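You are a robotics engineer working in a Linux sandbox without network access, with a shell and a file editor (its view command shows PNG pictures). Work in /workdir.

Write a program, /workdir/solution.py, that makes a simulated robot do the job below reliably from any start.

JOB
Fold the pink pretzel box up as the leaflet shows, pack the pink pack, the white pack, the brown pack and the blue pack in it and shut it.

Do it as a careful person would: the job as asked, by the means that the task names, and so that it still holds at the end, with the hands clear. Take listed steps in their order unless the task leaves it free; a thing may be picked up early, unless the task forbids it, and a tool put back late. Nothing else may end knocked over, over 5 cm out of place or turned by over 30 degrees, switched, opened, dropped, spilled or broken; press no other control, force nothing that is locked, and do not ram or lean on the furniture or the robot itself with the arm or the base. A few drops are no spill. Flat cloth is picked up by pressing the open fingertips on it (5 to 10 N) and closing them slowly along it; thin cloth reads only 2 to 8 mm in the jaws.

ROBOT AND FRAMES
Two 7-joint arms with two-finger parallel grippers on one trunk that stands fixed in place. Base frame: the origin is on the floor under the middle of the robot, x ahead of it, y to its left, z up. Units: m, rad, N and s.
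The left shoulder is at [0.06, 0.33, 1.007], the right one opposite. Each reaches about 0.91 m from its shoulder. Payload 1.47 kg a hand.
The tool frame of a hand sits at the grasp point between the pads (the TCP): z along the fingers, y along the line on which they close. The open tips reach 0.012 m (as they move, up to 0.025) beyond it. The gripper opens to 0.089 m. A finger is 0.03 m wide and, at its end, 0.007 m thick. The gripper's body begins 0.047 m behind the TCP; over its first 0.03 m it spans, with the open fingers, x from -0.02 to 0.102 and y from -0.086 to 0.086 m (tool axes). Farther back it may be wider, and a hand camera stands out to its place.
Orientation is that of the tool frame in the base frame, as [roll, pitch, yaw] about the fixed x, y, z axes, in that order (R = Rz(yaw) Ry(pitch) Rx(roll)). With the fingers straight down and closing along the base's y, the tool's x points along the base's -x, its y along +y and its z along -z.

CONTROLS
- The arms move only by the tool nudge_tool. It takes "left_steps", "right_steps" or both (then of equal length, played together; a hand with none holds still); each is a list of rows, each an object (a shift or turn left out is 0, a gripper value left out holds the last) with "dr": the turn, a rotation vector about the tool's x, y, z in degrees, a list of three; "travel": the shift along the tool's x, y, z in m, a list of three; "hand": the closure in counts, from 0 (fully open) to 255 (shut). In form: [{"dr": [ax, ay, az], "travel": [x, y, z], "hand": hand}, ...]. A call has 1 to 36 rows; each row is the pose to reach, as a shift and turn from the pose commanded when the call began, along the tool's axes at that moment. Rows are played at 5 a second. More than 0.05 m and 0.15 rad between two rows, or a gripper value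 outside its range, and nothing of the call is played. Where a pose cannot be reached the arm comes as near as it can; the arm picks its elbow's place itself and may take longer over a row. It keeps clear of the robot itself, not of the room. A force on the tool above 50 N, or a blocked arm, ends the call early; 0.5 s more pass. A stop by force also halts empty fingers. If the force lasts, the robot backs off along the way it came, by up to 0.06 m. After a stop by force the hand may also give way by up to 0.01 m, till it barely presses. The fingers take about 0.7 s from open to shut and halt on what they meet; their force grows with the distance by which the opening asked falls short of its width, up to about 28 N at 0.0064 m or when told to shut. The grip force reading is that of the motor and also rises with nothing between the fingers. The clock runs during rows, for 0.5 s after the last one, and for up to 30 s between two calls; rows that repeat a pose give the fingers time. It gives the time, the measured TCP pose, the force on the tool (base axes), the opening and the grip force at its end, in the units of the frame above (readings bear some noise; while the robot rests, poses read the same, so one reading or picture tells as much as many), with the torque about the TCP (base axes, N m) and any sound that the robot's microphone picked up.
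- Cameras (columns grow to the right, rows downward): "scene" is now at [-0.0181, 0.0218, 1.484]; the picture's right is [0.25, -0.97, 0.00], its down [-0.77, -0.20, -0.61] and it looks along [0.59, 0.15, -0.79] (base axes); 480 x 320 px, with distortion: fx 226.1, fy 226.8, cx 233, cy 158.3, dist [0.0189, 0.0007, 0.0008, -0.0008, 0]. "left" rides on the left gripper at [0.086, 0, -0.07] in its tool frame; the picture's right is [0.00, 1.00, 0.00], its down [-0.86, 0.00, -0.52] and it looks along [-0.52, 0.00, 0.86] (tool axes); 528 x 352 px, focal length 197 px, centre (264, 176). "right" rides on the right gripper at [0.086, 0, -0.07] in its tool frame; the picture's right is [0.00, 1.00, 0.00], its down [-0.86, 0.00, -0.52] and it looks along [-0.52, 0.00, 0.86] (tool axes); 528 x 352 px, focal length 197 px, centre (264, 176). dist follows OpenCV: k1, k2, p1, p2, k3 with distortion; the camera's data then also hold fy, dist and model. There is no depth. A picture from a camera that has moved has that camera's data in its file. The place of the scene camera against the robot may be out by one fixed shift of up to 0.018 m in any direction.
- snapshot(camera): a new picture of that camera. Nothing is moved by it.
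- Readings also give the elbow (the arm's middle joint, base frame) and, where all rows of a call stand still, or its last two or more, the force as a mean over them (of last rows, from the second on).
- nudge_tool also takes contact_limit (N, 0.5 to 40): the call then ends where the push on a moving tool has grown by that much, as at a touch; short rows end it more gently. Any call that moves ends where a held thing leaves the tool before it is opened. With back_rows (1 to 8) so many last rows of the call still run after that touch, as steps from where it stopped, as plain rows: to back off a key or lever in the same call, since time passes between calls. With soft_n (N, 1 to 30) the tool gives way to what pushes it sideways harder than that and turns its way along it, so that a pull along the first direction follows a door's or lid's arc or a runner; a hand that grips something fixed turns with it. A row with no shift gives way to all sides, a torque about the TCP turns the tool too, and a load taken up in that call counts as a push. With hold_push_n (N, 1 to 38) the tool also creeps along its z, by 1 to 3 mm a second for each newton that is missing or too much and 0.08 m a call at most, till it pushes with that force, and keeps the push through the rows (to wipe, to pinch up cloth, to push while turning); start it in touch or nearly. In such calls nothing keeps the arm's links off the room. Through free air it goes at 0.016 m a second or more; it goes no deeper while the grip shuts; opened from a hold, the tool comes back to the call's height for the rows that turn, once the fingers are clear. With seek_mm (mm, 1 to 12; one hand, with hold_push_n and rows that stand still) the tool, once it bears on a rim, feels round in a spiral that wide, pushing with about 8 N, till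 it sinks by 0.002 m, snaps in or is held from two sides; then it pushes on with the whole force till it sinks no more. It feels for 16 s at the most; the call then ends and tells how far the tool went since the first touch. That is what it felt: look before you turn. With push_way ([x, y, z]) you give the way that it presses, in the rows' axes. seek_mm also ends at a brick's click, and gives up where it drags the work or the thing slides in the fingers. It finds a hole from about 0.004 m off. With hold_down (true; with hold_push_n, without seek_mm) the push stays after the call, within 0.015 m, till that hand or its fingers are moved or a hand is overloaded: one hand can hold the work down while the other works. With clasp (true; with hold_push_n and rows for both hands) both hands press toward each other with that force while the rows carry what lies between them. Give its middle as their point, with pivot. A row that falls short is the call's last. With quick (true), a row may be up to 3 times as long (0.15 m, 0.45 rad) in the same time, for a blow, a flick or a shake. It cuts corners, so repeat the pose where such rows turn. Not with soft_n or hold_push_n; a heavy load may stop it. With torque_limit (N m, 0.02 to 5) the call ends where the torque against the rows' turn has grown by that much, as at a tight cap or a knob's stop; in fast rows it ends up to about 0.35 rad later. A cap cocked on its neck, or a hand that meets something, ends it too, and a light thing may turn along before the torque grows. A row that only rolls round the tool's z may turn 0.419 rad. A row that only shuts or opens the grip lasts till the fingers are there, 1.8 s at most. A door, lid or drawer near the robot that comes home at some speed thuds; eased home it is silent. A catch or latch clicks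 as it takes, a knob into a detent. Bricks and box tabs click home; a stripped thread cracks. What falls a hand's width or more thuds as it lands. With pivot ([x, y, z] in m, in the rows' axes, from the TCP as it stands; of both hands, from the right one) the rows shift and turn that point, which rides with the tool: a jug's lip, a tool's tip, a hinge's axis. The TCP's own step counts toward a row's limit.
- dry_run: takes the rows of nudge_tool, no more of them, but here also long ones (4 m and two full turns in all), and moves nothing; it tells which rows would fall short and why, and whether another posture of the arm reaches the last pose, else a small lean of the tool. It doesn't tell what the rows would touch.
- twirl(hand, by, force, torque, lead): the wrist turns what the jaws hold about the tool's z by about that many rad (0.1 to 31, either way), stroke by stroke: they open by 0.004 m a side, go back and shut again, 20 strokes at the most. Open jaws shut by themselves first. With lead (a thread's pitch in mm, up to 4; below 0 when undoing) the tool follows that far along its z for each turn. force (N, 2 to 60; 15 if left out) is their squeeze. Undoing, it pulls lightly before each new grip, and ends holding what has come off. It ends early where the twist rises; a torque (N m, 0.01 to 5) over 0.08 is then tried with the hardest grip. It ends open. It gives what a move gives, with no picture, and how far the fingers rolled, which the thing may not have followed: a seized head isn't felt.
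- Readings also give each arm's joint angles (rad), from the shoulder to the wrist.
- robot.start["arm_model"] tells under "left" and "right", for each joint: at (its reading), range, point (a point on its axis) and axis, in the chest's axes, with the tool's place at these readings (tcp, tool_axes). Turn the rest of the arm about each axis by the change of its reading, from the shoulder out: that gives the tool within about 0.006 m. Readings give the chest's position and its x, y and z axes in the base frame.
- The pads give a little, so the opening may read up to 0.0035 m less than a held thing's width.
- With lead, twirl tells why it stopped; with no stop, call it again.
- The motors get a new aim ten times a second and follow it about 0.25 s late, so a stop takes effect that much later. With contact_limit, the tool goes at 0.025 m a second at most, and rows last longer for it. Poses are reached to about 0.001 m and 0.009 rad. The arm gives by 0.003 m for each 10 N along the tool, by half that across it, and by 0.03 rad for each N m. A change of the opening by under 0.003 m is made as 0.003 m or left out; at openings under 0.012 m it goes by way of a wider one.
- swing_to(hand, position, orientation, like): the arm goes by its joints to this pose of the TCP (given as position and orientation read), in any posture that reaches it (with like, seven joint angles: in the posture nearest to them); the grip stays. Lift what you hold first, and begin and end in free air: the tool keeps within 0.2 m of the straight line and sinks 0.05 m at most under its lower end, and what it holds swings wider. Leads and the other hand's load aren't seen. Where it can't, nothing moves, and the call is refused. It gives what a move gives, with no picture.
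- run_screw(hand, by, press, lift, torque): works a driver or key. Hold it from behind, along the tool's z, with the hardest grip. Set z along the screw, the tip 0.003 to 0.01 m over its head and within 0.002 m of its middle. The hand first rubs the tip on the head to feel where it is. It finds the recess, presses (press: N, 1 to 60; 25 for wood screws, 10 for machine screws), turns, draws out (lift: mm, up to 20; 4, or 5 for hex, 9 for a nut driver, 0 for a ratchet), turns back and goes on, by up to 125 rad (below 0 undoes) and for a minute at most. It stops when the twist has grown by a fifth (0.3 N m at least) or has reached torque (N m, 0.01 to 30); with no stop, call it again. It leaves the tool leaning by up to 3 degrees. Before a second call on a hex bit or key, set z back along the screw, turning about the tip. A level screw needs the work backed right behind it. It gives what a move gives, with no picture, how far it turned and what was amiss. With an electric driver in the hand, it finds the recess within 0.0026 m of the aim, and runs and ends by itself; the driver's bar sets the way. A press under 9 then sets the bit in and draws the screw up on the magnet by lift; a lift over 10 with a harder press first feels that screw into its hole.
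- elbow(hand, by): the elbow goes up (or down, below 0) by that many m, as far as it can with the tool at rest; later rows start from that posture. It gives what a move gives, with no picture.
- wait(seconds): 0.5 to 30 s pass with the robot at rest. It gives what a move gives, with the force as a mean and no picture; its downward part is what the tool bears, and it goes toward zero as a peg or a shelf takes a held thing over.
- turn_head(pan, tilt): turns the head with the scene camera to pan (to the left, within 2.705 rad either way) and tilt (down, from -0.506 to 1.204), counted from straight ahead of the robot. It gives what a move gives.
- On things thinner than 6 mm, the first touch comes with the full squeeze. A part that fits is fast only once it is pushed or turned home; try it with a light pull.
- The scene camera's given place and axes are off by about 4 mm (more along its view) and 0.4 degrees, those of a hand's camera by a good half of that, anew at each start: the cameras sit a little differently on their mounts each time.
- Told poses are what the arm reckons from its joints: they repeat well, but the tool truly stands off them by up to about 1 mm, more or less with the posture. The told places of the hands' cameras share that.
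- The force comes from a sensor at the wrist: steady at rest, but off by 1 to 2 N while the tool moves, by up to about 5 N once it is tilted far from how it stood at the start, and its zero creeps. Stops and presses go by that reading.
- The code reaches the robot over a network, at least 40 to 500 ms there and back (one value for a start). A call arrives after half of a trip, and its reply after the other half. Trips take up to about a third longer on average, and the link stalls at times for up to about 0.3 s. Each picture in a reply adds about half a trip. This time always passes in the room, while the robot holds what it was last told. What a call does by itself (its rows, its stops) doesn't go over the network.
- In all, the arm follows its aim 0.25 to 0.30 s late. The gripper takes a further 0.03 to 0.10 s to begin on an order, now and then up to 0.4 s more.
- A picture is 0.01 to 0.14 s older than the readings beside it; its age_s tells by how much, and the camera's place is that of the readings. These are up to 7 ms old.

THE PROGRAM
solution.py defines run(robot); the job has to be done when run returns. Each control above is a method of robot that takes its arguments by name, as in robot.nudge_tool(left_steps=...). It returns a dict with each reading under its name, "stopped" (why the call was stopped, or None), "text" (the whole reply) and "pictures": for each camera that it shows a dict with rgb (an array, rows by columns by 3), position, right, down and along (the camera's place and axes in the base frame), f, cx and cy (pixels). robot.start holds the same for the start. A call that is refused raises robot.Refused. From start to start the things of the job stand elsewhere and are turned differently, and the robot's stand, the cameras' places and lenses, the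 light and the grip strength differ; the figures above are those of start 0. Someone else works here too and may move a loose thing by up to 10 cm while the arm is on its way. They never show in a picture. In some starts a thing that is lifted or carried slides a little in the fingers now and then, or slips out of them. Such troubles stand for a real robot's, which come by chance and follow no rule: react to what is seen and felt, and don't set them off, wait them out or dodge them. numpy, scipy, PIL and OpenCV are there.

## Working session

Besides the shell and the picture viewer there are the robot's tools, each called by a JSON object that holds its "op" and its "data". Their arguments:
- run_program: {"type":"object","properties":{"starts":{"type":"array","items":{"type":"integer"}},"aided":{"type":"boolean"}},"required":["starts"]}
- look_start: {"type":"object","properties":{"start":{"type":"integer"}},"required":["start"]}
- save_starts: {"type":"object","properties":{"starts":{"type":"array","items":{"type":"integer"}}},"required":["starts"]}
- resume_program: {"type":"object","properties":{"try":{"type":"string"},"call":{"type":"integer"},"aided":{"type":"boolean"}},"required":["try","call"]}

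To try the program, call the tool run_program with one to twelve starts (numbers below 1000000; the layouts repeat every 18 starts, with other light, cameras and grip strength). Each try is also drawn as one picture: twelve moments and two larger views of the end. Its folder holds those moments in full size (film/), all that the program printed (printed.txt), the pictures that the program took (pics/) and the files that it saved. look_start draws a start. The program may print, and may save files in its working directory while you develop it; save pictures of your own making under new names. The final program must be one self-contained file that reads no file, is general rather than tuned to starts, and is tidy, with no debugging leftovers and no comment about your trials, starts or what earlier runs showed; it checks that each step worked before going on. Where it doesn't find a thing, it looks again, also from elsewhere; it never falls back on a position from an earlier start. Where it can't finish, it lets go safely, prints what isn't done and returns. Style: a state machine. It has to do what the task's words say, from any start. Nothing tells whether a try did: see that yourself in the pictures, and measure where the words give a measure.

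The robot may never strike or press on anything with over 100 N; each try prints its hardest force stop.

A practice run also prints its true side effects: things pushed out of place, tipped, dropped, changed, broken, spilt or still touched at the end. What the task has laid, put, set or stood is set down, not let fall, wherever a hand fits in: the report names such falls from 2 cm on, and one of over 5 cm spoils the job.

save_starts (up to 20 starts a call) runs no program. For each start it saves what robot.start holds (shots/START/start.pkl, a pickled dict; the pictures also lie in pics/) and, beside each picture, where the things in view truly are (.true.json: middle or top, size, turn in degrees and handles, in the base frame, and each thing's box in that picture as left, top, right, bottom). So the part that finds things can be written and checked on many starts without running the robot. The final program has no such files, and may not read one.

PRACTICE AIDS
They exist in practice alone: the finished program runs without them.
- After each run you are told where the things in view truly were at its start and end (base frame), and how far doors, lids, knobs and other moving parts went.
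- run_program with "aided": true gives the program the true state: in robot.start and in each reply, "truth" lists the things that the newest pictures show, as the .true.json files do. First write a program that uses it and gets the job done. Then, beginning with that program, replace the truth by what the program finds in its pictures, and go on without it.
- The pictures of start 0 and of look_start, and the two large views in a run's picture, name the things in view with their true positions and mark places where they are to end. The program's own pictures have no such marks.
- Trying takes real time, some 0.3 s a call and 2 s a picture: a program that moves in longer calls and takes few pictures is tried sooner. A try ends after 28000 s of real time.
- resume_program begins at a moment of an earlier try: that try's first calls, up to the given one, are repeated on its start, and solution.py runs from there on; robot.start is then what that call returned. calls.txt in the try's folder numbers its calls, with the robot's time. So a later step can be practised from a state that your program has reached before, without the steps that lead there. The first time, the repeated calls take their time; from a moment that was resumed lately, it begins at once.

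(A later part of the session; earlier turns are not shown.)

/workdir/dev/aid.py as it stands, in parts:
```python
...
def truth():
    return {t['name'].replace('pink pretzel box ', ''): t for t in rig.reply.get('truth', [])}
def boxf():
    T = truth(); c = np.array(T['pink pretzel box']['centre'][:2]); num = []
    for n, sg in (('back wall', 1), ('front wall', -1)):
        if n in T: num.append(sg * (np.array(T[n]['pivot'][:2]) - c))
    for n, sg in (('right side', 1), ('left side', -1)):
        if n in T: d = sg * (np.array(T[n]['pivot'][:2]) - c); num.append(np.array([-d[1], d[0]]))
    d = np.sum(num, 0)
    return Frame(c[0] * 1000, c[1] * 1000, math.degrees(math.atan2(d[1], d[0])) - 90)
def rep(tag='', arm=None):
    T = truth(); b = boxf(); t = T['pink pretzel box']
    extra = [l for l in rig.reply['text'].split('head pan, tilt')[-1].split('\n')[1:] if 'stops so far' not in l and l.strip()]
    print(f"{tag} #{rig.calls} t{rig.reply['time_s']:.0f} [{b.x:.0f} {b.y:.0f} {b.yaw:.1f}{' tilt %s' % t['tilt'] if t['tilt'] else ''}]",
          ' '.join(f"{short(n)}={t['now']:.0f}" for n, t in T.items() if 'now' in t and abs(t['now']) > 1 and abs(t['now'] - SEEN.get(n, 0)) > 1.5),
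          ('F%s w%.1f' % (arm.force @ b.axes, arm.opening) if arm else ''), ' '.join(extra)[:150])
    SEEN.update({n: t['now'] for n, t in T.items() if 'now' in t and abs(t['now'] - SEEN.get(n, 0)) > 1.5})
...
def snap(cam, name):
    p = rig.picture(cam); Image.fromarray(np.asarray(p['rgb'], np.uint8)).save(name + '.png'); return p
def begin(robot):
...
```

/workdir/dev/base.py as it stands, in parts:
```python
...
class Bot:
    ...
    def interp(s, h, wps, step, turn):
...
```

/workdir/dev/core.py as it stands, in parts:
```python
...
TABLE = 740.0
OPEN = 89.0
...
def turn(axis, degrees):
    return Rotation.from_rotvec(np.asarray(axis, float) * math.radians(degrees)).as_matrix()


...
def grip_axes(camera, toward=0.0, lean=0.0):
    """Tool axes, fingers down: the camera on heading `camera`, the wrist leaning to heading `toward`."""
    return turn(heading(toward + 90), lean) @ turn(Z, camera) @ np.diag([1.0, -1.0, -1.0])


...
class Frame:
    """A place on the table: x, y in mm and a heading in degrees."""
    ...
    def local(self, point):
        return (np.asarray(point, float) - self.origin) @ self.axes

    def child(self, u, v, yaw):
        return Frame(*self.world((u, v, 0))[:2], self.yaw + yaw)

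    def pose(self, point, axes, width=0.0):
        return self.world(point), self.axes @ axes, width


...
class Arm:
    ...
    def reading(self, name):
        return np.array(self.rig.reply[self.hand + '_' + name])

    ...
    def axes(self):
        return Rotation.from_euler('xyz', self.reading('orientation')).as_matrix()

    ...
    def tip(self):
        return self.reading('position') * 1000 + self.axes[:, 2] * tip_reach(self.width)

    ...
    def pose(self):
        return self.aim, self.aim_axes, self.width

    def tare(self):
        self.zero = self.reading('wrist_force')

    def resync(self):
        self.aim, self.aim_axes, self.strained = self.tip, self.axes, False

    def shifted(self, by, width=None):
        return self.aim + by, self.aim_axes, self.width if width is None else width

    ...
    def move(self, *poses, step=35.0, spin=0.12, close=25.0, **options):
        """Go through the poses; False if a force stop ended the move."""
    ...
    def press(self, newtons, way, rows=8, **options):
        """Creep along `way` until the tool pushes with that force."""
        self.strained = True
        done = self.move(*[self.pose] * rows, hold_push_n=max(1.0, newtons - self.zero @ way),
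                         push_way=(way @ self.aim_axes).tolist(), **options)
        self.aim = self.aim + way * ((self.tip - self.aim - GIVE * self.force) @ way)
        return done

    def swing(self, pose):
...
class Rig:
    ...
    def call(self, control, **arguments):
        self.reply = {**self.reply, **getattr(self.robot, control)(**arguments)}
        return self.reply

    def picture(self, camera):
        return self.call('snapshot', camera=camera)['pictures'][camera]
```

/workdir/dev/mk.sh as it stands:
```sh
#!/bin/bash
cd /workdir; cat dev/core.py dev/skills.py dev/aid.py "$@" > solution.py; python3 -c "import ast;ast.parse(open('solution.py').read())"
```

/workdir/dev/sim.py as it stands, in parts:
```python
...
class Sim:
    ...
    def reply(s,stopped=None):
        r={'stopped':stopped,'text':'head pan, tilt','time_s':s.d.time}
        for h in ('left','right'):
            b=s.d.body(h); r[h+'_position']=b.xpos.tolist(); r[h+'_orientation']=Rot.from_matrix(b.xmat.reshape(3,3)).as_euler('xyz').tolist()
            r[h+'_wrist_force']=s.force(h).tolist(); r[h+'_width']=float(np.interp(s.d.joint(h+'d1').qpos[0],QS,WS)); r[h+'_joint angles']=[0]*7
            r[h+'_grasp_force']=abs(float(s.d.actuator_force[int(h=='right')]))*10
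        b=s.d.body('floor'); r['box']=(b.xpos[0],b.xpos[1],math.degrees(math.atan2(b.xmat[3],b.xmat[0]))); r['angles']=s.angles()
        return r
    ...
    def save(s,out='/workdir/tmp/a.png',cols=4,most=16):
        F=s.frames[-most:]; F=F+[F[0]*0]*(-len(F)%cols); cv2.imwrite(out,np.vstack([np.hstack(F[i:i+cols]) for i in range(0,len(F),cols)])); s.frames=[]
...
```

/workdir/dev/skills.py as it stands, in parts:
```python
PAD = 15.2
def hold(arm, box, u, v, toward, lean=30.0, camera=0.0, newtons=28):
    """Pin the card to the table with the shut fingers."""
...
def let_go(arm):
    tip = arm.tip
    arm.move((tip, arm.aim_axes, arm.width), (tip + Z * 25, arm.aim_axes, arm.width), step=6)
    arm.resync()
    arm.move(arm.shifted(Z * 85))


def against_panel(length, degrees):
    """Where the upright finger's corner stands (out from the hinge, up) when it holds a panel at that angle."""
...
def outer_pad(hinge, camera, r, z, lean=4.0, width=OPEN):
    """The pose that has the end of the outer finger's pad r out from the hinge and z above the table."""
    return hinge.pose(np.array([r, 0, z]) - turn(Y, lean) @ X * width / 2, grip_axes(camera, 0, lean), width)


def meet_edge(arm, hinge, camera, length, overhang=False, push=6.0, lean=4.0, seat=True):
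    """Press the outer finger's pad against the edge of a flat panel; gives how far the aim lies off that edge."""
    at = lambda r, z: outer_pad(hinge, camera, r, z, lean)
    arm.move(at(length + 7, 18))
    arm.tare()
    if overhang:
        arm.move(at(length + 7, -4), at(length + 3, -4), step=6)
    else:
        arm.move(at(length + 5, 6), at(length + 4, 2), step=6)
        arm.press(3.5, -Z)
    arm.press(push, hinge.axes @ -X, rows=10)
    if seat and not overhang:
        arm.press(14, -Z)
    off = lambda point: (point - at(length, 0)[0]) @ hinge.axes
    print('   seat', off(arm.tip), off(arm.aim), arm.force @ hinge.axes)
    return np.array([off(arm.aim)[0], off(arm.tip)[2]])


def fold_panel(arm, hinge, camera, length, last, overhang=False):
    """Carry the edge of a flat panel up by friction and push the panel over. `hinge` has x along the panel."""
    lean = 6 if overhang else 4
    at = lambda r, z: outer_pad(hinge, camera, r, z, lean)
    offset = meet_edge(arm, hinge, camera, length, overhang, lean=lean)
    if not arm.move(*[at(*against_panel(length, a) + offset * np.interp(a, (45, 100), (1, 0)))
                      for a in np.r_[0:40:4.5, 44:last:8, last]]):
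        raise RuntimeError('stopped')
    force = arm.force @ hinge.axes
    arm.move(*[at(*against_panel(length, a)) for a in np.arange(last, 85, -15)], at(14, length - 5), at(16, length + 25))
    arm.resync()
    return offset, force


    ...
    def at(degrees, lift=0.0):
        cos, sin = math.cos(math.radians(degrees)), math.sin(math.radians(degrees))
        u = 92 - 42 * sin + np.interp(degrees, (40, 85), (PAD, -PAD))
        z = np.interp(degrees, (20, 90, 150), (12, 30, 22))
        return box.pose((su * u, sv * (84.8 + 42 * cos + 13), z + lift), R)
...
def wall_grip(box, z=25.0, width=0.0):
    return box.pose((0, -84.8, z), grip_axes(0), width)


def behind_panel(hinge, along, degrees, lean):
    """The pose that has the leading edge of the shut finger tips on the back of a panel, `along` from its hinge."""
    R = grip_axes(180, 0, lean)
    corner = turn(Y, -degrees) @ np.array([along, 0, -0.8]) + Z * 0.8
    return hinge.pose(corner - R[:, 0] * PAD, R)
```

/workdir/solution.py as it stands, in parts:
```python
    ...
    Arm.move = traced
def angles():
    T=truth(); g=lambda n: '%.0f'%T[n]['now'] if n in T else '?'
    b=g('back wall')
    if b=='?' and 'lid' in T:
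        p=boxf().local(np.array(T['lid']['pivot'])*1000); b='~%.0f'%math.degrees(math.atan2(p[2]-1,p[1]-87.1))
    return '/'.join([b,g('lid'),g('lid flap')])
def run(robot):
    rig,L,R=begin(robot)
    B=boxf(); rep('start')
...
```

```bash
cd /workdir
python3 - <<'E'
s=open('/workdir/dev/skills.py').read()
s=s[:s.index("def behind_panel")]+'''def polar(length, degrees):
    return length * np.array([math.cos(math.radians(degrees)), math.sin(math.radians(degrees))])


def raise_back(arm, box):
    """Scoop the lid up by its overhanging corner, pull the back wall upright by it and lay the lid back."""
    hinge = box.child(-60, 141.1, 90)
    pad = lambda r, z, lean, width=OPEN: outer_pad(hinge, -90, r, z, lean, width)
    grip = lambda point, width=0.0, side=0.0: hinge.pose((point[0], side, point[1]), grip_axes(-90), width)
    top = lambda wall, lid: polar(54, wall) - (54, 0) + polar(178, lid)
    arm.swing(pad(222, 90, 20))
    arm.move(pad(222, 20, 20))
    arm.tare()
    arm.move(pad(220, -10, 20), pad(208.5, -10, 20), step=8)
    arm.move(*[pad(*polar(np.interp(a, (0, 40, 90), (208, 200, 195)), a), np.interp(a, (40, 90), (20, 0)))
               for a in range(0, 91, 10)], step=15)
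    arm.move(pad(0.8, 190, 0, 8), close=20)
    arm.move(grip((0, 190)))
    yield
    arm.strained = True
    arm.move(*[grip(top(a, np.interp(a, (45, 90), (90, 112)))) for a in range(20, 91, 10)], step=10)
    yield
    arm.press(5, hinge.axes @ turn(Y, -112) @ X, rows=12)
    yield
    arm.move(*[grip(top(a, np.interp(a, (30, 90), (75, 108)))) for a in range(90, 29, -15)], step=12)
    arm.move(grip(top(30, 75), 16))
    yield
    arm.resync()
    arm.move(*[grip(top(np.interp(a, (0, 75), (5, 30)), a) + (8, 4), 16, np.interp(a, (0, 75), (-50, 0)))
               for a in range(60, -1, -12)], step=20)
    yield
    arm.move(*[grip(top(10, a) + (8, 4), 16, -50) for a in (15, 30)], grip((135, 190), 16, -50), step=20)
    yield
'''
s=s.replace('''def fold_panel(arm, hinge, camera, length, last, overhang=False):''','''def fold_panel(arm, hinge, camera, length, last, overhang=False, narrow=OPEN):''')
s=s.replace('''    at = lambda r, z: outer_pad(hinge, camera, r, z, lean)
    offset = meet_edge(arm, hinge, camera, length, overhang, lean=lean)''','''    at = lambda r, z: outer_pad(hinge, camera, r, z, lean, np.interp(r, (-20, 15), (narrow, OPEN)))
    offset = meet_edge(arm, hinge, camera, length, overhang, lean=lean)''')
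open('/workdir/dev/skills.py','w').write(s)
s=open('/workdir/dev/aid.py').read()
s+='''
def angles():
    T=truth(); g=lambda n: '%.0f'%T[n]['now'] if n in T else '?'
    b=g('back wall')
    if b=='?' and 'lid' in T:
        p=boxf().local(np.array(T['lid']['pivot'])*1000); b='~%.0f'%math.degrees(math.atan2(p[2]-1,p[1]-87.1))
    return '/'.join([b,g('lid'),g('lid flap')])+' w'+g('left lid wing')+'/'+g('right lid wing')
'''
open('/workdir/dev/aid.py','w').write(s)
E
cat > dev/t2.py <<'E'
def run(robot):
    rig,L,R=begin(robot)
    B=boxf(); rep('start'); L.width=OPEN
    R.move(R.shifted(0*Z,30)); R.move(R.shifted(Z*70)); R.move(R.shifted(0*Z,0)); B=boxf()
    hold(R,B,30,-25,285,15); rep('hold',R)
    for _ in raise_back(L,boxf()):
        rig.picture('scene'); rep(angles(),L)
    L.move(L.shifted(Z*30,OPEN)); let_go(R); rig.picture('left'); rep('free '+angles())
    hold(R,boxf(),35,185,270,25); rig.picture('left'); rep('hold '+angles(),R); snap('scene','a')
E
dev/mk.sh dev/t2.py
```

```text
(no output)
```

{"op": "resume_program", "data": {"try": "035_start7", "call": 145, "aided": true}}

```text
start 7: the program ran to its end; ended at 303 s after 45 calls; force stops 0; side effects: wb box lid is still touched; picture: runs/037_start7/film.png
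truly, at the start (base frame, m): pink pretzel box middle [0.465, 0.055, 0.741], turned 6.0 degrees; pink pack middle [0.476, -0.217, 0.75], turned -96.0 degrees; pink pretzel box inside top [0.465, 0.056, 0.742], turned 6.0 degrees; white pack middle [0.384, -0.176, 0.75], turned 12.0 degrees; brown pack middle [0.593, -0.194, 0.75], turned 177.0 degrees; blue pack middle [0.692, -0.148, 0.75], turned -115.0 degrees; pink pretzel box left side middle [0.355, 0.044, 0.741], turned to -0.0 degrees (shut 90.0, open 0.0); pink pretzel box left front ear middle [0.366, -0.069, 0.741], turned to 0.0 degrees (shut 90.0, open 0.0); pink pretzel box left back ear middle [0.344, 0.157, 0.741], turned to 0.0 degrees (shut 90.0, open 0.0); pink pretzel box front wall middle [0.476, -0.059, 0.741], turned to -0.0 degrees (shut 90.0, open 0.0); pink pretzel box back wall middle [0.454, 0.168, 0.741], turned to -0.0 degrees (shut 90.0, open 0.0); pink pretzel box wall top middle [0.479, -0.088, 0.741], turned to -0.0 degrees (shut 90.0, open 0.0); pink pretzel box inner wall middle [0.481, -0.117, 0.741], turned to -0.0 degrees (shut 90.0, open 0.0); pink pretzel box right side middle [0.575, 0.065, 0.741], turned to 0.0 degrees (shut 90.0, open 0.0); pink pretzel box right front ear middle [0.586, -0.048, 0.741], turned to -0.0 degrees (shut 90.0, open 0.0); pink pretzel box right back ear middle [0.564, 0.178, 0.741], turned to 0.0 degrees (shut 90.0, open 0.0)
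truly, at the end (base frame, m): pink pretzel box middle [0.437, 0.059, 0.743], turned 4.0 degrees; pink pack middle [0.473, -0.185, 0.75], turned -96.0 degrees; pink pretzel box inside top [0.437, 0.06, 0.744], turned 4.0 degrees; white pack middle [0.383, -0.176, 0.75], turned 13.0 degrees; brown pack middle [0.593, -0.194, 0.75], turned 177.0 degrees; pink pretzel box lid middle [0.422, 0.283, 0.741], turned to 4.4 degrees (shut 90.0, open 0.0); pink pretzel box back wall middle [0.429, 0.172, 0.743], turned to -5.7 degrees (shut 90.0, open 0.0); pink pretzel box right back ear middle [0.486, 0.149, 0.772], turned to 83.0 degrees (shut 90.0, open 0.0); pink pretzel box right lid wing middle [0.524, 0.293, 0.741], turned to 0.2 degrees (shut 90.0, open 0.0); pink pretzel box left back ear middle [0.376, 0.142, 0.772], turned to 83.2 degrees (shut 90.0, open 0.0); pink pretzel box left lid wing middle [0.321, 0.28, 0.741], turned to -0.0 degrees (shut 90.0, open 0.0); pink pretzel box lid flap middle [0.416, 0.385, 0.754], turned to 34.1 degrees (shut 90.0, open 0.0); pink pretzel box right side middle [0.52, 0.063, 0.77], turned to 89.6 degrees (shut 90.0, open 0.0); pink pretzel box left side middle [0.353, 0.053, 0.77], turned to 89.6 degrees (shut 90.0, open 0.0); pink pretzel box inner wall middle [0.442, -0.024, 0.768], turned to 85.4 degrees (shut 90.0, open 0.0); pink pretzel box wall top middle [0.442, -0.028, 0.795], turned to 93.8 degrees (shut 90.0, open 0.0)
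truly, parts that move: pink pretzel box left side turns from 90 (shut) to 0 (open) degrees: -0 at the start, -0 to 91.4 on the way, 89.6 at the end; pink pretzel box left front ear turns from 90 (shut) to 0 (open) degrees: 0 at the start, 0 to 89.6 on the way, 89.6 at the end; pink pretzel box left back ear turns from 90 (shut) to 0 (open) degrees: 0 at the start, 0 to 90 on the way, 83.2 at the end; pink pretzel box front wall turns from 90 (shut) to 0 (open) degrees: -0 at the start, -0 to 90.6 on the way, 89.5 at the end; pink pretzel box back wall turns from 90 (shut) to 0 (open) degrees: -0 at the start, -11.4 to 90.4 on the way, -5.7 at the end; pink pretzel box wall top turns from 90 (shut) to 0 (open) degrees: -0 at the start, -0 to 94.5 on the way, 93.8 at the end; pink pretzel box inner wall turns from 90 (shut) to 0 (open) degrees: -0 at the start, -0 to 92.8 on the way, 85.4 at the end; pink pretzel box right side turns from 90 (shut) to 0 (open) degrees: 0 at the start, 0 to 91.4 on the way, 89.6 at the end
start #1 t234 [434 57 7.6] wt=88 iw=93 fw=90 rs=91 ls=91 rbe=80 lbe=80  
hold #12 t248 [431 56 7.9] iw=91 F[ 1.  -0.2 28.4] w0.0 
7/82/? w0/? #19 t265 [430 56 8.3] l=82 bw=7 F[-1.   0.6  0.3] w2.0 
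56/61/? w0/? #21 t269 [430 56 8.2 tilt 6] rs=89 wt=90 rbe=88 ls=89 l=61 bw=56 lbe=88 F[-1.1  1.7 -1.1] w2.0 
90/16/? w0/? #23 t272 [430 56 8.1 tilt 7] iw=87 wt=92 rbe=90 bw=90 l=16 lbe=90 F[-0.5  2.9 -6.5] w2.0 
~29/53/3 w0/? #26 t278 [430 57 8.2 tilt 2] lf=3 rbe=84 l=53 lbe=84 F[-0.1  0.4 -0.2] w16.0 
~1/9/68 w0/? #28 t282 [436 63 3.8 tilt 3] lf=68 iw=85 l=9 F[-1.5 -3.4  5.1] w16.7 
  STOP left stopped in row 7 (left hand): the held thing left the tool; the comman
-11/20/34 w?/? #31 t286 [436 62 3.7 tilt 4] wt=94 bw=-11 lf=34 l=20 F[-0.1  0.5 -0.3] w16.7 
free -3/17/34 w?/? #35 t290 [437 60 3.7 tilt 1] lfe=90 bw=-3 l=17  
hold -6/4/34 w-0/0 #44 t303 [437 59 3.7 tilt 1] l=4 bw=-6 F[ 1.1  2.  28.5] w0.0
```

```bash
cd /workdir && ls runs/037_start7/pics runs/037_start7/film; python3 -c "
from PIL import Image
import glob
f=sorted(glob.glob('runs/037_start7/pics/*scene.png'))[-8:]
W=Image.new('RGB',(1440,640))
for i,n in enumerate([f[1],f[2],f[3]]):
    W.paste(Image.open(n).crop((120,90,300,250)).resize((480,427),Image.LANCZOS),(480*i,0))
W.crop((0,0,1440,427)).save('tmp/m.png'); print(f)"
```

```text
runs/037_start7/film:
00_232s.png
01_234s.png
02_247s.png
03_262s.png
04_265s.png
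05_269s.png
06_278s.png
07_282s.png
08_286s.png
09_301s.png
10_303s.png
11_303s.png

runs/037_start7/pics:
186_scene.json
186_scene.png
206_scene.json
206_scene.png
208_scene.json
208_scene.png
210_scene.json
210_scene.png
213_scene.json
213_scene.png
215_scene.json
215_scene.png
218_scene.json
218_scene.png
222_left.json
222_left.png
232_left.json
232_left.png
233_scene.json
233_scene.png
['runs/037_start7/pics/186_scene.png', 'runs/037_start7/pics/206_scene.png', 'runs/037_start7/pics/208_scene.png', 'runs/037_start7/pics/210_scene.png', 'runs/037_start7/pics/213_scene.png', 'runs/037_start7/pics/215_scene.png', 'runs/037_start7/pics/218_scene.png', 'runs/037_start7/pics/233_scene.png']
```

View /workdir/tmp/m.png

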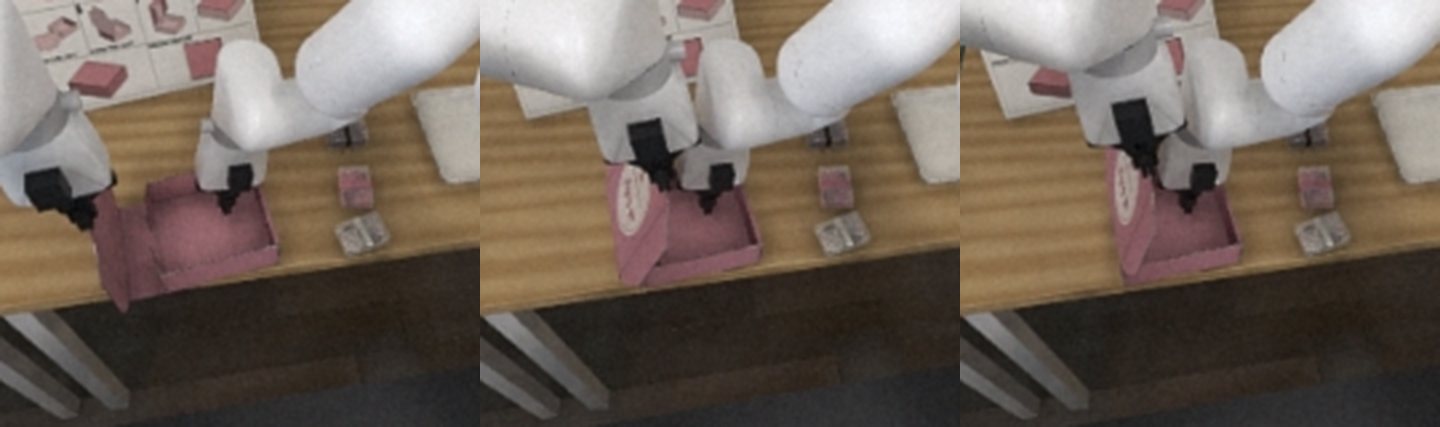

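```bash
cd /workdir
python3 - <<'E'
s=open('/workdir/dev/skills.py').read()
a=s.index("    arm.move(*[grip(top(a, np.interp(a, (45, 90), (90, 112))))")
s=s[:a]+'''    arm.move(*[grip(top(a, np.interp(a, (45, 90), (90, 104)))) for a in range(20, 91, 10)], step=10)
    yield
    arm.press(6, hinge.axes @ turn(Y, -104) @ X, rows=12)
    yield
    flap = lambda wall, lid, width=0.0: grip(polar(54, wall) - (54, 0) + polar(167, lid) + (0, 17), width)
    arm.move(*[flap(*state) for state in ((75, 100), (55, 90), (35, 75), (20, 60), (10, 45), (5, 30), (2, 20))], step=14)
    yield
    arm.move(flap(2, 20, 50), close=12)
    arm.resync()
    arm.move(arm.shifted(Z * 110), step=15)
    yield
'''
open('/workdir/dev/skills.py','w').write(s)
E
cat > dev/t2.py <<'E'
def run(robot):
    rig,L,R=begin(robot)
    B=boxf(); rep('start'); L.width=OPEN
    R.move(R.shifted(0*Z,30)); R.move(R.shifted(Z*70)); R.move(R.shifted(0*Z,0)); B=boxf()
    hold(R,B,40,-35,290,8,newtons=30); rep('hold',R); print(B.local(R.tip))
    for _ in raise_back(L,boxf()):
        rig.picture('scene'); rep(angles(),L)
    L.move(L.shifted(Z*10,OPEN)); let_go(R); rig.picture('left'); rep('free '+angles())
    B=boxf(); R.move(R.shifted(Z*60)); hold(R,B,35,185,270,25); rig.picture('left'); rep('hold '+angles(),R); print(B.local(R.tip))
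    B=boxf(); H=B.child(-30,308,90); at=lambda r,z: outer_pad(H,-90,r,z,4,np.interp(r,(-20,15),(40,OPEN)))
    L.swing(at(60,90)); L.move(at(60,10),step=15); L.move(at(40,12),*[at(*against_panel(45,a)+(0,-6*(a<85))) for a in range(50,175,8)],at(*against_panel(45,175)),step=8); rep('flap '+angles(),L)
    L.move(*[at(*against_panel(45,a)) for a in range(160,85,-15)],at(14,40),at(16,80)); rep('flap '+angles(),L)
    for su,yaw in ((1,0),(-1,180)):
        for k in range(2):
            H=boxf().child(su*80,262,yaw)
            L.swing(outer_pad(H,90-yaw,53,95))
            print(fold_panel(L,H,90-yaw,45.5,175,overhang=su<0)); rig.picture('left'); rep('wing '+angles())
            if truth()['right lid wing' if su>0 else 'left lid wing']['now']>50: break
    L.move(L.shifted(Z*50)); let_go(R); snap('left','a'); rep('free '+angles()); snap('scene','b')
E
dev/mk.sh dev/t2.py
```

```text
(no output)
```

{"op": "resume_program", "data": {"try": "035_start7", "call": 145, "aided": true}}

```text
start 7: the program ran to its end; ended at 371 s after 77 calls; force stops 0; side effects: none; picture: runs/038_start7/film.png
truly, at the start (base frame, m): pink pretzel box middle [0.465, 0.055, 0.741], turned 6.0 degrees; pink pack middle [0.476, -0.217, 0.75], turned -96.0 degrees; pink pretzel box inside top [0.465, 0.056, 0.742], turned 6.0 degrees; white pack middle [0.384, -0.176, 0.75], turned 12.0 degrees; brown pack middle [0.593, -0.194, 0.75], turned 177.0 degrees; blue pack middle [0.692, -0.148, 0.75], turned -115.0 degrees; pink pretzel box left side middle [0.355, 0.044, 0.741], turned to -0.0 degrees (shut 90.0, open 0.0); pink pretzel box left front ear middle [0.366, -0.069, 0.741], turned to 0.0 degrees (shut 90.0, open 0.0); pink pretzel box left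 back ear middle [0.344, 0.157, 0.741], turned to 0.0 degrees (shut 90.0, open 0.0); pink pretzel box front wall middle [0.476, -0.059, 0.741], turned to -0.0 degrees (shut 90.0, open 0.0); pink pretzel box back wall middle [0.454, 0.168, 0.741], turned to -0.0 degrees (shut 90.0, open 0.0); pink pretzel box wall top middle [0.479, -0.088, 0.741], turned to -0.0 degrees (shut 90.0, open 0.0); pink pretzel box inner wall middle [0.481, -0.117, 0.741], turned to -0.0 degrees (shut 90.0, open 0.0); pink pretzel box right side middle [0.575, 0.065, 0.741], turned to 0.0 degrees (shut 90.0, open 0.0); pink pretzel box right front ear middle [0.586, -0.048, 0.741], turned to -0.0 degrees (shut 90.0, open 0.0); pink pretzel box right back ear middle [0.564, 0.178, 0.741], turned to 0.0 degrees (shut 90.0, open 0.0)
truly, at the end (base frame, m): pink pretzel box middle [0.436, 0.047, 0.741], turned 7.0 degrees; pink pack middle [0.473, -0.185, 0.75], turned -96.0 degrees; pink pretzel box inside top [0.436, 0.048, 0.742], turned 7.0 degrees; white pack middle [0.383, -0.176, 0.75], turned 13.0 degrees; brown pack middle [0.593, -0.194, 0.75], turned 177.0 degrees; pink pretzel box left lid wing middle [0.33, 0.264, 0.763], turned to 89.9 degrees (shut 90.0, open 0.0); pink pretzel box right lid wing middle [0.493, 0.283, 0.763], turned to 77.3 degrees (shut 90.0, open 0.0); pink pretzel box right back ear middle [0.486, 0.141, 0.773], turned to 82.8 degrees (shut 90.0, open 0.0); pink pretzel box lid flap middle [0.4, 0.353, 0.766], turned to 89.5 degrees (shut 90.0, open 0.0); pink pretzel box lid middle [0.41, 0.27, 0.742], turned to 0.5 degrees (shut 90.0, open 0.0); pink pretzel box back wall middle [0.422, 0.16, 0.741], turned to 0.0 degrees (shut 90.0, open 0.0); pink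 pretzel box left back ear middle [0.365, 0.127, 0.773], turned to 83.1 degrees (shut 90.0, open 0.0); pink pretzel box right side middle [0.524, 0.057, 0.768], turned to 78.2 degrees (shut 90.0, open 0.0); pink pretzel box left side middle [0.347, 0.036, 0.768], turned to 78.5 degrees (shut 90.0, open 0.0); pink pretzel box right front ear middle [0.506, -0.032, 0.773], turned to 86.3 degrees (shut 90.0, open 0.0); pink pretzel box inner wall middle [0.447, -0.049, 0.798], turned to 55.5 degrees (shut 90.0, open 0.0)
truly, parts that move: pink pretzel box left side turns from 90 (shut) to 0 (open) degrees: -0 at the start, -0 to 91.4 on the way, 78.5 at the end; pink pretzel box left front ear turns from 90 (shut) to 0 (open) degrees: 0 at the start, 0 to 85.9 on the way, 85.9 at the end; pink pretzel box left back ear turns from 90 (shut) to 0 (open) degrees: 0 at the start, 0 to 90 on the way, 83.1 at the end; pink pretzel box front wall turns from 90 (shut) to 0 (open) degrees: -0 at the start, -0 to 90.5 on the way, 50.2 at the end; pink pretzel box back wall turns from 90 (shut) to 0 (open) degrees: -0 at the start, -0.3 to 90.4 on the way, 0 at the end; pink pretzel box wall top turns from 90 (shut) to 0 (open) degrees: -0 at the start, -0 to 95.9 on the way, 50.5 at the end; pink pretzel box inner wall turns from 90 (shut) to 0 (open) degrees: -0 at the start, -0 to 92.8 on the way, 55.5 at the end; pink pretzel box right side turns from 90 (shut) to 0 (open) degrees: 0 at the start, 0 to 91.4 on the way, 78.2 at the end
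start #1 t234 [434 57 7.6] wt=88 iw=93 fw=90 rs=91 ls=91 rbe=80 lbe=80  
hold #12 t248 [434 58 7.9] iw=85 wt=96 F[ 1.4  0.6 30. ] w0.0 
[ 42.2 -34.8   1.8]
8/82/? w0/? #19 t264 [434 58 7.9] rs=90 ls=90 l=82 bw=8 F[-1.5  0.5  0. ] w2.0 
75/33/? w0/? #21 t267 [434 57 8.1 tilt 1] iw=54 fw=88 wt=89 rbe=89 l=33 bw=75 lbe=89 F[-0.8  1.  -1.3] w2.0 
90/8/? w0/? #23 t270 [434 56 8.1 tilt 5] iw=68 wt=72 bw=90 l=8 F[ 0.8  2.8 -8.8] w2.0 
4/15/70 w0/? #25 t276 [434 57 7.6] iw=47 lf=70 wt=92 l=15 rbe=83 bw=4 F[ 0.9 -1.8 -0.4] w2.0 
1/?/34 w0/? #28 t282 [434 57 7.6] lf=34 bw=1 lbe=83 F[0.5 0.6 0.1] w50.4 
free 1/22/34 w0/? #32 t286 [436 48 6.6] iw=56 rs=79 wt=50 fw=51 ls=79 l=22  
hold -0/0/34 w0/0 #42 t298 [435 46 6.6]  F[ 0.6  1.9 27.6] w0.0 
[ 34.6 184.2   1.9]
flap -0/0/172 w0/0 #45 t307 [435 46 6.6] lf=172 F[-0.4  1.2  6. ] w41.2 
flap -0/0/90 w0/0 #46 t310 [435 46 6.6] lf=90 F[0.3 0.4 0.5] w87.7 
   seat [ 4.4 -0.1 -3. ] [ -2.3   0.  -10. ] [ 4.9  1.6 12.8]
  STOP left stopped in row 3 (left hand): the held thing left the tool; the comman
(array([-2.3, -3. ]), array([-0.3,  0.1,  0.4]))
wing -0/0/90 w-0/4 #56 t331 [435 46 6.5] rlw=4 lfe=86  
   seat [ 4.8 -0.1 -2.8] [-2.2 -0.  -9.8] [ 4.5  1.7 12.7]
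(array([-2.2, -2.8]), array([ 9.1,  3.4, 18.4]))
wing -0/0/90 w-0/77 #65 t350 [435 46 6.7] rlw=77  
   seat [-0.2  0.  -5.4] [-3.4  0.  -4. ] [5.9 0.8 0. ]
(array([-3.4, -5.4]), array([ 1.6, -1.5,  5.1]))
wing -0/0/90 w90/77 #72 t366 [435 46 6.6] llw=90  
free 0/0/90 w90/77 #76 t371 [436 47 6.6] rfe=86
```

```bash
cd /workdir
cat >> dev/skills.py <<'E'


def tuck_ear(arm, box, su):
    """Pinch a back ear flat against its side, so that it stays square."""
    def at(degrees, z=24.0):
        along, across = polar(45, degrees)
        width = across + 5.0
        return box.pose((su * (85.5 - width / 2), 86.5 + along + PAD, z), grip_axes(90), width)
    arm.move(at(60, 85))
    arm.move(at(60), step=15)
    arm.move(*[at(a) for a in range(70, 181, 10)], step=10, close=8)
    yield
    arm.move(*[at(a) for a in (160, 130, 100, 80)], at(80, 85), step=15, close=15)


def fold_flap(arm, box):
    """Push the half raised flap over onto the lid."""
    hinge = box.child(-30, 308, 90)
    at = lambda r, z: outer_pad(hinge, -90, r, z, 4, np.interp(r, (-20, 15), (40, OPEN)))
    arm.swing(at(60, 90))
    arm.move(at(60, 10), step=15)
    arm.move(at(40, 12), *[at(*against_panel(45, a) - (0, 6 * (a < 85))) for a in np.r_[50:175:8, 175]], step=8)
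    arm.move(*[at(*against_panel(45, a)) for a in range(160, 85, -15)], at(14, 40), at(16, 80))
E
cat > dev/t2.py <<'E'
def run(robot):
    rig,L,R=begin(robot)
    B=boxf(); rep('start')
    L.aim=L.aim-Z*10; L.width=OPEN
    let_go(L); R.width=0; R.resync(); B=boxf()
    R.move(wall_grip(B,75,30)); R.tare(); R.move(wall_grip(B,25,30),step=15); R.move(wall_grip(B,25,0)); rep('grip',R)
    T=Frame(433,57,8)
    R.move(wall_grip(B,27),wall_grip(T,27),wall_grip(T,24),step=10,spin=.04); rep('posed',R)
    for su in (1,-1):
        for _ in tuck_ear(L,boxf(),su): rep('pinched',L)
        rep('tucked')
    L.move(L.shifted(B.axes@np.array([0,120,30]),OPEN))
    R.move(R.shifted(0*Z,30)); R.move(R.shifted(Z*70)); R.move(R.shifted(0*Z,0)); B=boxf(); rep('off')
    hold(R,B,40,-10,290,8,newtons=30); rep('hold',R); print(B.local(R.tip))
    for _ in raise_back(L,boxf()):
        rig.picture('scene'); rep(angles(),L); print('    R',B.local(R.tip),R.force)
    L.move(L.shifted(Z*10,OPEN)); let_go(R); rig.picture('left'); rep('free '+angles())
    B=boxf(); R.move(R.shifted(Z*60)); hold(R,B,0,185,270,25); rig.picture('left'); rep('hold '+angles(),R)
    fold_flap(L,boxf())
    for su,yaw in ((1,0),(-1,180)):
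        for k in range(3):
            H=boxf().child(su*80,262,yaw)
            L.swing(outer_pad(H,90-yaw,53,95))
            print(fold_panel(L,H,90-yaw,45.5,175,overhang=su<0)); rig.picture('left'); rep('wing '+angles())
            if truth()['right lid wing' if su>0 else 'left lid wing']['now']>50: break
    L.move(L.shifted(Z*50)); let_go(R); snap('left','a'); rep('free '+angles()); snap('scene','b')
E
dev/mk.sh dev/t2.py
```

```text
(no output)
```

{"op": "resume_program", "data": {"try": "032_start7", "call": 138, "aided": true}}

```text
start 7: the program ran to its end; ended at 372 s after 83 calls; force stops 0; side effects: none; picture: runs/039_start7/film.png
truly, at the start (base frame, m): pink pretzel box middle [0.465, 0.055, 0.741], turned 6.0 degrees; pink pack middle [0.476, -0.217, 0.75], turned -96.0 degrees; pink pretzel box inside top [0.465, 0.056, 0.742], turned 6.0 degrees; white pack middle [0.384, -0.176, 0.75], turned 12.0 degrees; brown pack middle [0.593, -0.194, 0.75], turned 177.0 degrees; blue pack middle [0.692, -0.148, 0.75], turned -115.0 degrees; pink pretzel box left side middle [0.355, 0.044, 0.741], turned to -0.0 degrees (shut 90.0, open 0.0); pink pretzel box left front ear middle [0.366, -0.069, 0.741], turned to 0.0 degrees (shut 90.0, open 0.0); pink pretzel box left back ear middle [0.344, 0.157, 0.741], turned to 0.0 degrees (shut 90.0, open 0.0); pink pretzel box front wall middle [0.476, -0.059, 0.741], turned to -0.0 degrees (shut 90.0, open 0.0); pink pretzel box back wall middle [0.454, 0.168, 0.741], turned to -0.0 degrees (shut 90.0, open 0.0); pink pretzel box wall top middle [0.479, -0.088, 0.741], turned to -0.0 degrees (shut 90.0, open 0.0); pink pretzel box inner wall middle [0.481, -0.117, 0.741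], turned to -0.0 degrees (shut 90.0, open 0.0); pink pretzel box right side middle [0.575, 0.065, 0.741], turned to 0.0 degrees (shut 90.0, open 0.0); pink pretzel box right front ear middle [0.586, -0.048, 0.741], turned to -0.0 degrees (shut 90.0, open 0.0); pink pretzel box right back ear middle [0.564, 0.178, 0.741], turned to 0.0 degrees (shut 90.0, open 0.0)
truly, at the end (base frame, m): pink pretzel box middle [0.432, 0.054, 0.741], turned 8.0 degrees; pink pack middle [0.473, -0.185, 0.75], turned -96.0 degrees; pink pretzel box inside top [0.432, 0.056, 0.742], turned 8.0 degrees; white pack middle [0.383, -0.176, 0.75], turned 13.0 degrees; brown pack middle [0.593, -0.194, 0.75], turned 177.0 degrees; blue pack middle [0.692, -0.148, 0.75], turned -115.0 degrees; pink pretzel box left lid wing middle [0.321, 0.269, 0.764], turned to 89.6 degrees (shut 90.0, open 0.0); pink pretzel box lid flap middle [0.389, 0.36, 0.766], turned to 88.7 degrees (shut 90.0, open 0.0); pink pretzel box lid middle [0.401, 0.277, 0.742], turned to 0.8 degrees (shut 90.0, open 0.0); pink pretzel box back wall middle [0.416, 0.167, 0.741], turned to -0.0 degrees (shut 90.0, open 0.0); pink pretzel box right lid wing middle [0.48, 0.291, 0.764], turned to 89.7 degrees (shut 90.0, open 0.0); pink pretzel box left back ear middle [0.366, 0.13, 0.768], turned to 90.9 degrees (shut 90.0, open 0.0); pink pretzel box right back ear middle [0.474, 0.146, 0.768], turned to 89.9 degrees (shut 90.0, open 0.0); pink pretzel box left side middle [0.349, 0.043, 0.768], turned to 89.4 degrees (shut 90.0, open 0.0); pink pretzel box right side middle [0.515, 0.066, 0.768], turned to 89.9 degrees (shut 90.0, open 0.0); pink pretzel box wall top middle [0.444, -0.03, 0.795], turned to 86.4 degrees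 (shut 90.0, open 0.0)
truly, parts that move: pink pretzel box left side turns from 90 (shut) to 0 (open) degrees: -0 at the start, -0 to 91.5 on the way, 89.4 at the end; pink pretzel box left front ear turns from 90 (shut) to 0 (open) degrees: 0 at the start, 0 to 90 on the way, 89.6 at the end; pink pretzel box left back ear turns from 90 (shut) to 0 (open) degrees: 0 at the start, 0 to 172 on the way, 90.9 at the end; pink pretzel box front wall turns from 90 (shut) to 0 (open) degrees: -0 at the start, -0 to 90.4 on the way, 89.5 at the end; pink pretzel box back wall turns from 90 (shut) to 0 (open) degrees: -0 at the start, -0.4 to 90.5 on the way, -0 at the end; pink pretzel box wall top turns from 90 (shut) to 0 (open) degrees: -0 at the start, -0 to 87.8 on the way, 86.4 at the end; pink pretzel box inner wall turns from 90 (shut) to 0 (open) degrees: -0 at the start, -0 to 92.8 on the way, 92.8 at the end; pink pretzel box right side turns from 90 (shut) to 0 (open) degrees: 0 at the start, 0 to 91.4 on the way, 89.9 at the end
start #1 t225 [458 57 5.5] wt=88 lbe=84 rbe=83 iw=92 fw=90 lfe=90 rfe=90 ls=92 rs=91  
grip #6 t232 [458 57 5.7] lbe=80 rbe=80 F[-0.4 -0.1  2.2] w6.5 
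posed #7 t234 [434 57 7.6]  F[-0.4 -0.2  2.3] w6.5 
pinched #10 t240 [435 57 7.6] rbe=172 F[-1.5  3.3  3.5] w7.9 
tucked #11 t243 [433 58 8.1] rbe=90  
pinched #14 t250 [432 56 8.6] lbe=172 ls=90 F[4.  2.8 1.1] w7.6 
tucked #15 t253 [433 57 8.1] lbe=91  
off #19 t258 [433 57 8.2]   
hold #27 t269 [433 57 8.1]  F[ 0.4 -0.3 31.1] w0.0 
[ 39.3 -10.9   1.3]
11/78/? w0/? #34 t285 [433 56 8.1] l=78 bw=11 F[ 0.2  0.5 -0.5] w2.0 
    R [ 39.2 -11.1   1.3] [ 1.   0.4 29.4]
84/23/? w0/? #36 t288 [433 56 8.1] bw=84 l=23 F[ 0.9  1.9 -3.9] w2.0 
    R [ 39.1 -11.1   1.3] [ 0.9  0.3 29.5]
90/14/? w0/? #38 t291 [433 56 8.4] bw=90 l=14 F[-0.6  2.2 -7.5] w2.0 
    R [ 38.9 -11.1   1.3] [ 0.5 -0.2 30. ]
~7/12/70 w0/? #40 t298 [433 56 7.9] lf=70 l=12 F[ 0.4 -3.7 -1.2] w2.0 
    R [ 39.1 -11.    1.3] [ 0.7  0.4 29.6]
5/?/34 w?/? #43 t303 [433 56 7.9] lf=34 bw=5 F[0.3 0.1 0.2] w49.7 
    R [ 39.1 -11.1   1.3] [ 0.5  0.1 30. ]
free 5/20/34 w0/? #47 t307 [433 57 8.1] l=20  
hold 2/0/34 w-0/0 #57 t320 [432 54 8.4 tilt 2] bw=2 F[-0.  -0.8 29. ] w0.0 
   seat [ 5.8 -0.2 -3. ] [ -2.    0.  -10.2] [ 3.7  1.8 13. ]
  STOP left stopped in row 3 (left hand): the held thing left the tool; the comman
(array([-2., -3.]), array([-0.1, -0.2,  2.3]))
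wing -0/0/89 w-0/90 #71 t352 [432 54 8.4] rlw=90 lf=89  
   seat [-0.2 -0.8 -5.9] [-3.9  0.  -4. ] [6.7 1.4 0. ]
(array([-3.9, -5.9]), array([ 0.5, -0.8,  3.9]))
wing -0/0/89 w90/90 #78 t367 [431 54 7.9] llw=90  
free -0/1/89 w90/90 #82 t372 [432 54 7.9]
```

```bash
cd /workdir
tail -2 runs/039_start7/calls.txt
cat >> dev/skills.py <<'E'


def pick(arm, pack, offset=0.0):
    """Grip a pack across its width; `pack` has x along it."""
    at = lambda z, width: pack.pose((-offset, 0, z), grip_axes(0), width)
    arm.swing(at(110, arm.width))
    arm.move(at(40, 76), close=40)
    arm.move(at(10, 76), step=12)
    arm.move(at(10, 49), at(10, 49), close=10)
    yield
    arm.move(at(120, 49))


def place(arm, spot, offset=0.0, push=0.0):
    """Set the pack down at `spot` and push it that far to the spot's right."""
    at = lambda side, z, width: spot.pose((-offset, side, z), grip_axes(0), width)
    arm.swing(at(0, 120, arm.width))
    arm.move(at(0, 35, arm.width))
    arm.move(at(0, 11.5, arm.width), step=7)
    yield
    arm.move(at(0, 11.5, 58), at(0, 11.5, 58), at(0, 40, 58), step=12)
    if push:
        side = math.copysign(1, push)
        arm.move(at(-side * 10, 60, 30), at(-side * 46, 45, 0), at(-side * 46, 9, 0), step=15)
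        arm.move(at(push - side * 39.5, 9, 0), at(push - side * 46, 9, 0), step=6)
    arm.move(arm.shifted(Z * (TABLE + 120 - arm.aim[2])))


def behind_lid(box, u, wall, lid, along, lean):
    """The shut finger tips on the lid's outer face, `along` from its hinge, for these two angles."""
    r, z = polar(54, wall) + polar(along, wall + lid) + polar(6, wall + lid - 90)
    return box.pose((u, 87.1 + r, z), grip_axes(0, 90, lean))
E
cat > dev/t2.py <<'E'
def packf(n):
    t=truth()[n+' pack']; return Frame(t['centre'][0]*1000,t['centre'][1]*1000,(t['yaw']+90+90)%180-90)
def run(robot):
    rig,L,R=begin(robot)
    B=boxf(); rep('start'); L.width=OPEN; R.width=0; L.resync(); R.resync()
    P={n:packf(n) for n in ('pink','white','brown','blue')}
    for n,(u,v,yaw,off,push) in zip(P,((22,-33,90,0,-23),(-34,-21,0,0,-23),(-22,39,90,0,23),(26,48,0,20,0))):
        for _ in pick(R,P[n],off): print(n,'w %.1f f %.1f'%(R.opening,R.reading('grasp_force')),end=' ')
        rig.call('wait',seconds=.6); print('weight',R.reading('mean force'),end=' ')
        for _ in place(R,B.child(u,v,yaw),off,push): print('F',R.force,end=' ')
        rig.call('wait',seconds=.6); print('empty',R.reading('mean force'))
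        rig.picture('right'); B=boxf(); t=truth()[n+' pack']; print('   ',B.local(np.array(t['centre'])*1000),t['yaw']-B.yaw); 
    snap('right','a'); rep('packed')
    stop=lambda v,z: B.pose((0,v,z),grip_axes(270,270,20),OPEN)
    R.move(R.shifted(0*Z,OPEN)); R.swing(stop(-115,110)); R.move(stop(-115,35),stop(-103.5,35),step=15); rep('stop',R)
    L.move(L.shifted(0*Z,0)); at=lambda r,z: B.pose((-68,87.1+r,z),grip_axes(0,90,35))
    L.swing(at(240,90)); L.move(at(240,20)); L.tare(); L.move(at(238,-12),at(222,-12),step=8); rep('under',L)
    for s in ((-68,0,10,160,35),(-68,5,25,152,35),(-60,15,45,148,40),(-30,25,65,140,40),(0,45,45,90,42),(0,70,30,50,42),(0,90,25,35,35),(0,90,45,35,25),(0,90,60,40,15),(0,90,72,45,10),(0,90,80,50,5),(0,90,86,55,0)):
        L.move(behind_lid(B,*s),step=12); rig.picture('right'); rep(str(s[1:4])+angles(),L)
        if np.linalg.norm(L.force)>12: break
    snap('right','b'); snap('scene','c')
E
dev/mk.sh dev/t2.py
```

```text
220 371.9 s snapshot
221 372.1 s snapshot
```

{"op": "resume_program", "data": {"try": "039_start7", "call": 221, "aided": true}}

```text
start 7: the program ran to its end; ended at 483 s after 83 calls; force stops 0; side effects: wb box front is still touched; wb box lid is still touched; picture: runs/040_start7/film.png
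truly, at the start (base frame, m): pink pretzel box middle [0.465, 0.055, 0.741], turned 6.0 degrees; pink pack middle [0.476, -0.217, 0.75], turned -96.0 degrees; pink pretzel box inside top [0.465, 0.056, 0.742], turned 6.0 degrees; white pack middle [0.384, -0.176, 0.75], turned 12.0 degrees; brown pack middle [0.593, -0.194, 0.75], turned 177.0 degrees; blue pack middle [0.692, -0.148, 0.75], turned -115.0 degrees; pink pretzel box left side middle [0.355, 0.044, 0.741], turned to -0.0 degrees (shut 90.0, open 0.0); pink pretzel box left front ear middle [0.366, -0.069, 0.741], turned to 0.0 degrees (shut 90.0, open 0.0); pink pretzel box left back ear middle [0.344, 0.157, 0.741], turned to 0.0 degrees (shut 90.0, open 0.0); pink pretzel box front wall middle [0.476, -0.059, 0.741], turned to -0.0 degrees (shut 90.0, open 0.0); pink pretzel box back wall middle [0.454, 0.168, 0.741], turned to -0.0 degrees (shut 90.0, open 0.0); pink pretzel box wall top middle [0.479, -0.088, 0.741], turned to -0.0 degrees (shut 90.0, open 0.0); pink pretzel box inner wall middle [0.481, -0.117, 0.741], turned to -0.0 degrees (shut 90.0, open 0.0); pink pretzel box right side middle [0.575, 0.065, 0.741], turned to 0.0 degrees (shut 90.0, open 0.0); pink pretzel box right front ear middle [0.586, -0.048, 0.741], turned to -0.0 degrees (shut 90.0, open 0.0); pink pretzel box right back ear middle [0.564, 0.178, 0.741], turned to 0.0 degrees (shut 90.0, open 0.0)
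truly, at the end (base frame, m): pink pretzel box middle [0.434, 0.048, 0.741], turned 8.0 degrees; pink pack middle [0.483, 0.021, 0.752], turned 7.0 degrees; pink pretzel box inside top [0.434, 0.049, 0.742], turned 8.0 degrees; white pack middle [0.407, 0.001, 0.753], turned 98.0 degrees; brown pack middle [0.385, 0.08, 0.753], turned -168.0 degrees; blue pack middle [0.455, 0.099, 0.752], turned -83.0 degrees; pink pretzel box wall top middle [0.445, -0.036, 0.795], turned to 86.3 degrees (shut 90.0, open 0.0); pink pretzel box front wall middle [0.446, -0.039, 0.768], turned to 90.5 degrees (shut 90.0, open 0.0); pink pretzel box inner wall middle [0.445, -0.033, 0.769], turned to 92.9 degrees (shut 90.0, open 0.0); pink pretzel box lid middle [0.425, 0.117, 0.863], turned to 53.7 degrees (shut 90.0, open 0.0); pink pretzel box back wall middle [0.421, 0.145, 0.765], turned to 65.0 degrees (shut 90.0, open 0.0); pink pretzel box right lid wing middle [0.508, 0.107, 0.856], turned to 89.3 degrees (shut 90.0, open 0.0); pink pretzel box left lid wing middle [0.348, 0.086, 0.856], turned to 89.2 degrees (shut 90.0, open 0.0); pink pretzel box right back ear middle [0.478, 0.137, 0.768], turned to 93.3 degrees (shut 90.0, open 0.0); pink pretzel box left back ear middle [0.369, 0.122, 0.768], turned to 94.7 degrees (shut 90.0, open 0.0); pink pretzel box lid flap middle [0.433, 0.057, 0.926], turned to 88.7 degrees (shut 90.0, open 0.0)
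truly, parts that move: pink pretzel box left side turns from 90 (shut) to 0 (open) degrees: -0 at the start, -0 to 91.4 on the way, 89.4 at the end; pink pretzel box left front ear turns from 90 (shut) to 0 (open) degrees: 0 at the start, 0 to 89.6 on the way, 89.6 at the end; pink pretzel box left back ear turns from 90 (shut) to 0 (open) degrees: 0 at the start, 0 to 172 on the way, 94.7 at the end; pink pretzel box front wall turns from 90 (shut) to 0 (open) degrees: -0 at the start, -0 to 90.5 on the way, 90.5 at the end; pink pretzel box back wall turns from 90 (shut) to 0 (open) degrees: -0 at the start, -0.4 to 90.5 on the way, 65 at the end; pink pretzel box wall top turns from 90 (shut) to 0 (open) degrees: -0 at the start, -0 to 87.8 on the way, 86.3 at the end; pink pretzel box inner wall turns from 90 (shut) to 0 (open) degrees: -0 at the start, -0 to 92.9 on the way, 92.9 at the end; pink pretzel box right side turns from 90 (shut) to 0 (open) degrees: 0 at the start, 0 to 91.4 on the way, 89.9 at the end
start #1 t372 [432 54 7.9] llw=90 lf=89 rlw=90 lbe=91 rbe=90 ls=89 rs=90 wt=86  
pink w 52.0 f 5.7 weight [-0.4  0.5 -0.2] F [-0.5  0.2  0. ] empty [-0.5  0.2  0.1]
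    [ 44.8 -33.5  12. ] 0.09283729704154098
white w 52.0 f 20.9 weight [-0.4  0.3 -0.3] F [-0.5  0.3 -0.2] empty [-0.4  0.2 -0.1]
    [-33.3 -43.8  12. ] 91.09283729704154
brown w 52.0 f 5.2 weight [-0.6  0.4 -0.3] F [-0.4  0.4  0. ] empty [-0.5  0.4  0.1]
    [-44.3  37.4  12. ] -175.87630211156971
blue w 52.0 f 20.9 weight [-0.4  0.2 -0.1] F [-0.4  0.3  0. ] empty [-0.3  0.1  0.1]
    [25.8 47.9 12. ] -89.8763021115697
packed #60 t457 [432 54 7.9] iw=93  
stop #63 t462 [432 54 7.9] fw=90 rfe=90 F[-0.5  0.1  0. ] w88.7 
under #67 t471 [432 54 8.1] l=3 F[-0.2  0.   0.2] w0.0 
(0, 10, 160)~5/10/89 w90/90 #69 t472 [432 54 8.1] l=10 F[-0.2 -0.3 -0.6] w0.0 
(5, 25, 152)~16/17/89 w90/90 #71 t474 [432 54 8.1] l=17 F[-0.8 -0.8 -0.3] w0.0 
(15, 45, 148)31/26/89 w90/90 #73 t476 [432 54 8.1] l=26 bw=31 F[-0.3 -0.2 -0.2] w0.0 
(25, 65, 140)47/37/89 w90/90 #75 t478 [432 54 8.1] l=37 bw=47 F[-0.7 -0.1 -0.5] w0.0 
(45, 45, 90)48/41/89 w90/90 #77 t480 [432 54 8.1] l=41 F[-0.1 -0.1  0.4] w0.0 
(70, 30, 50)58/48/89 w90/90 #79 t481 [432 54 7.9] l=48 bw=58 F[-0.  -0.3 -0.1] w0.0 
(90, 25, 35)65/54/89 w89/90 #81 t482 [434 48 7.6] l=54 bw=65 rbe=92 lbe=94 F[-0.4  9.9  9.7] w0.0
```

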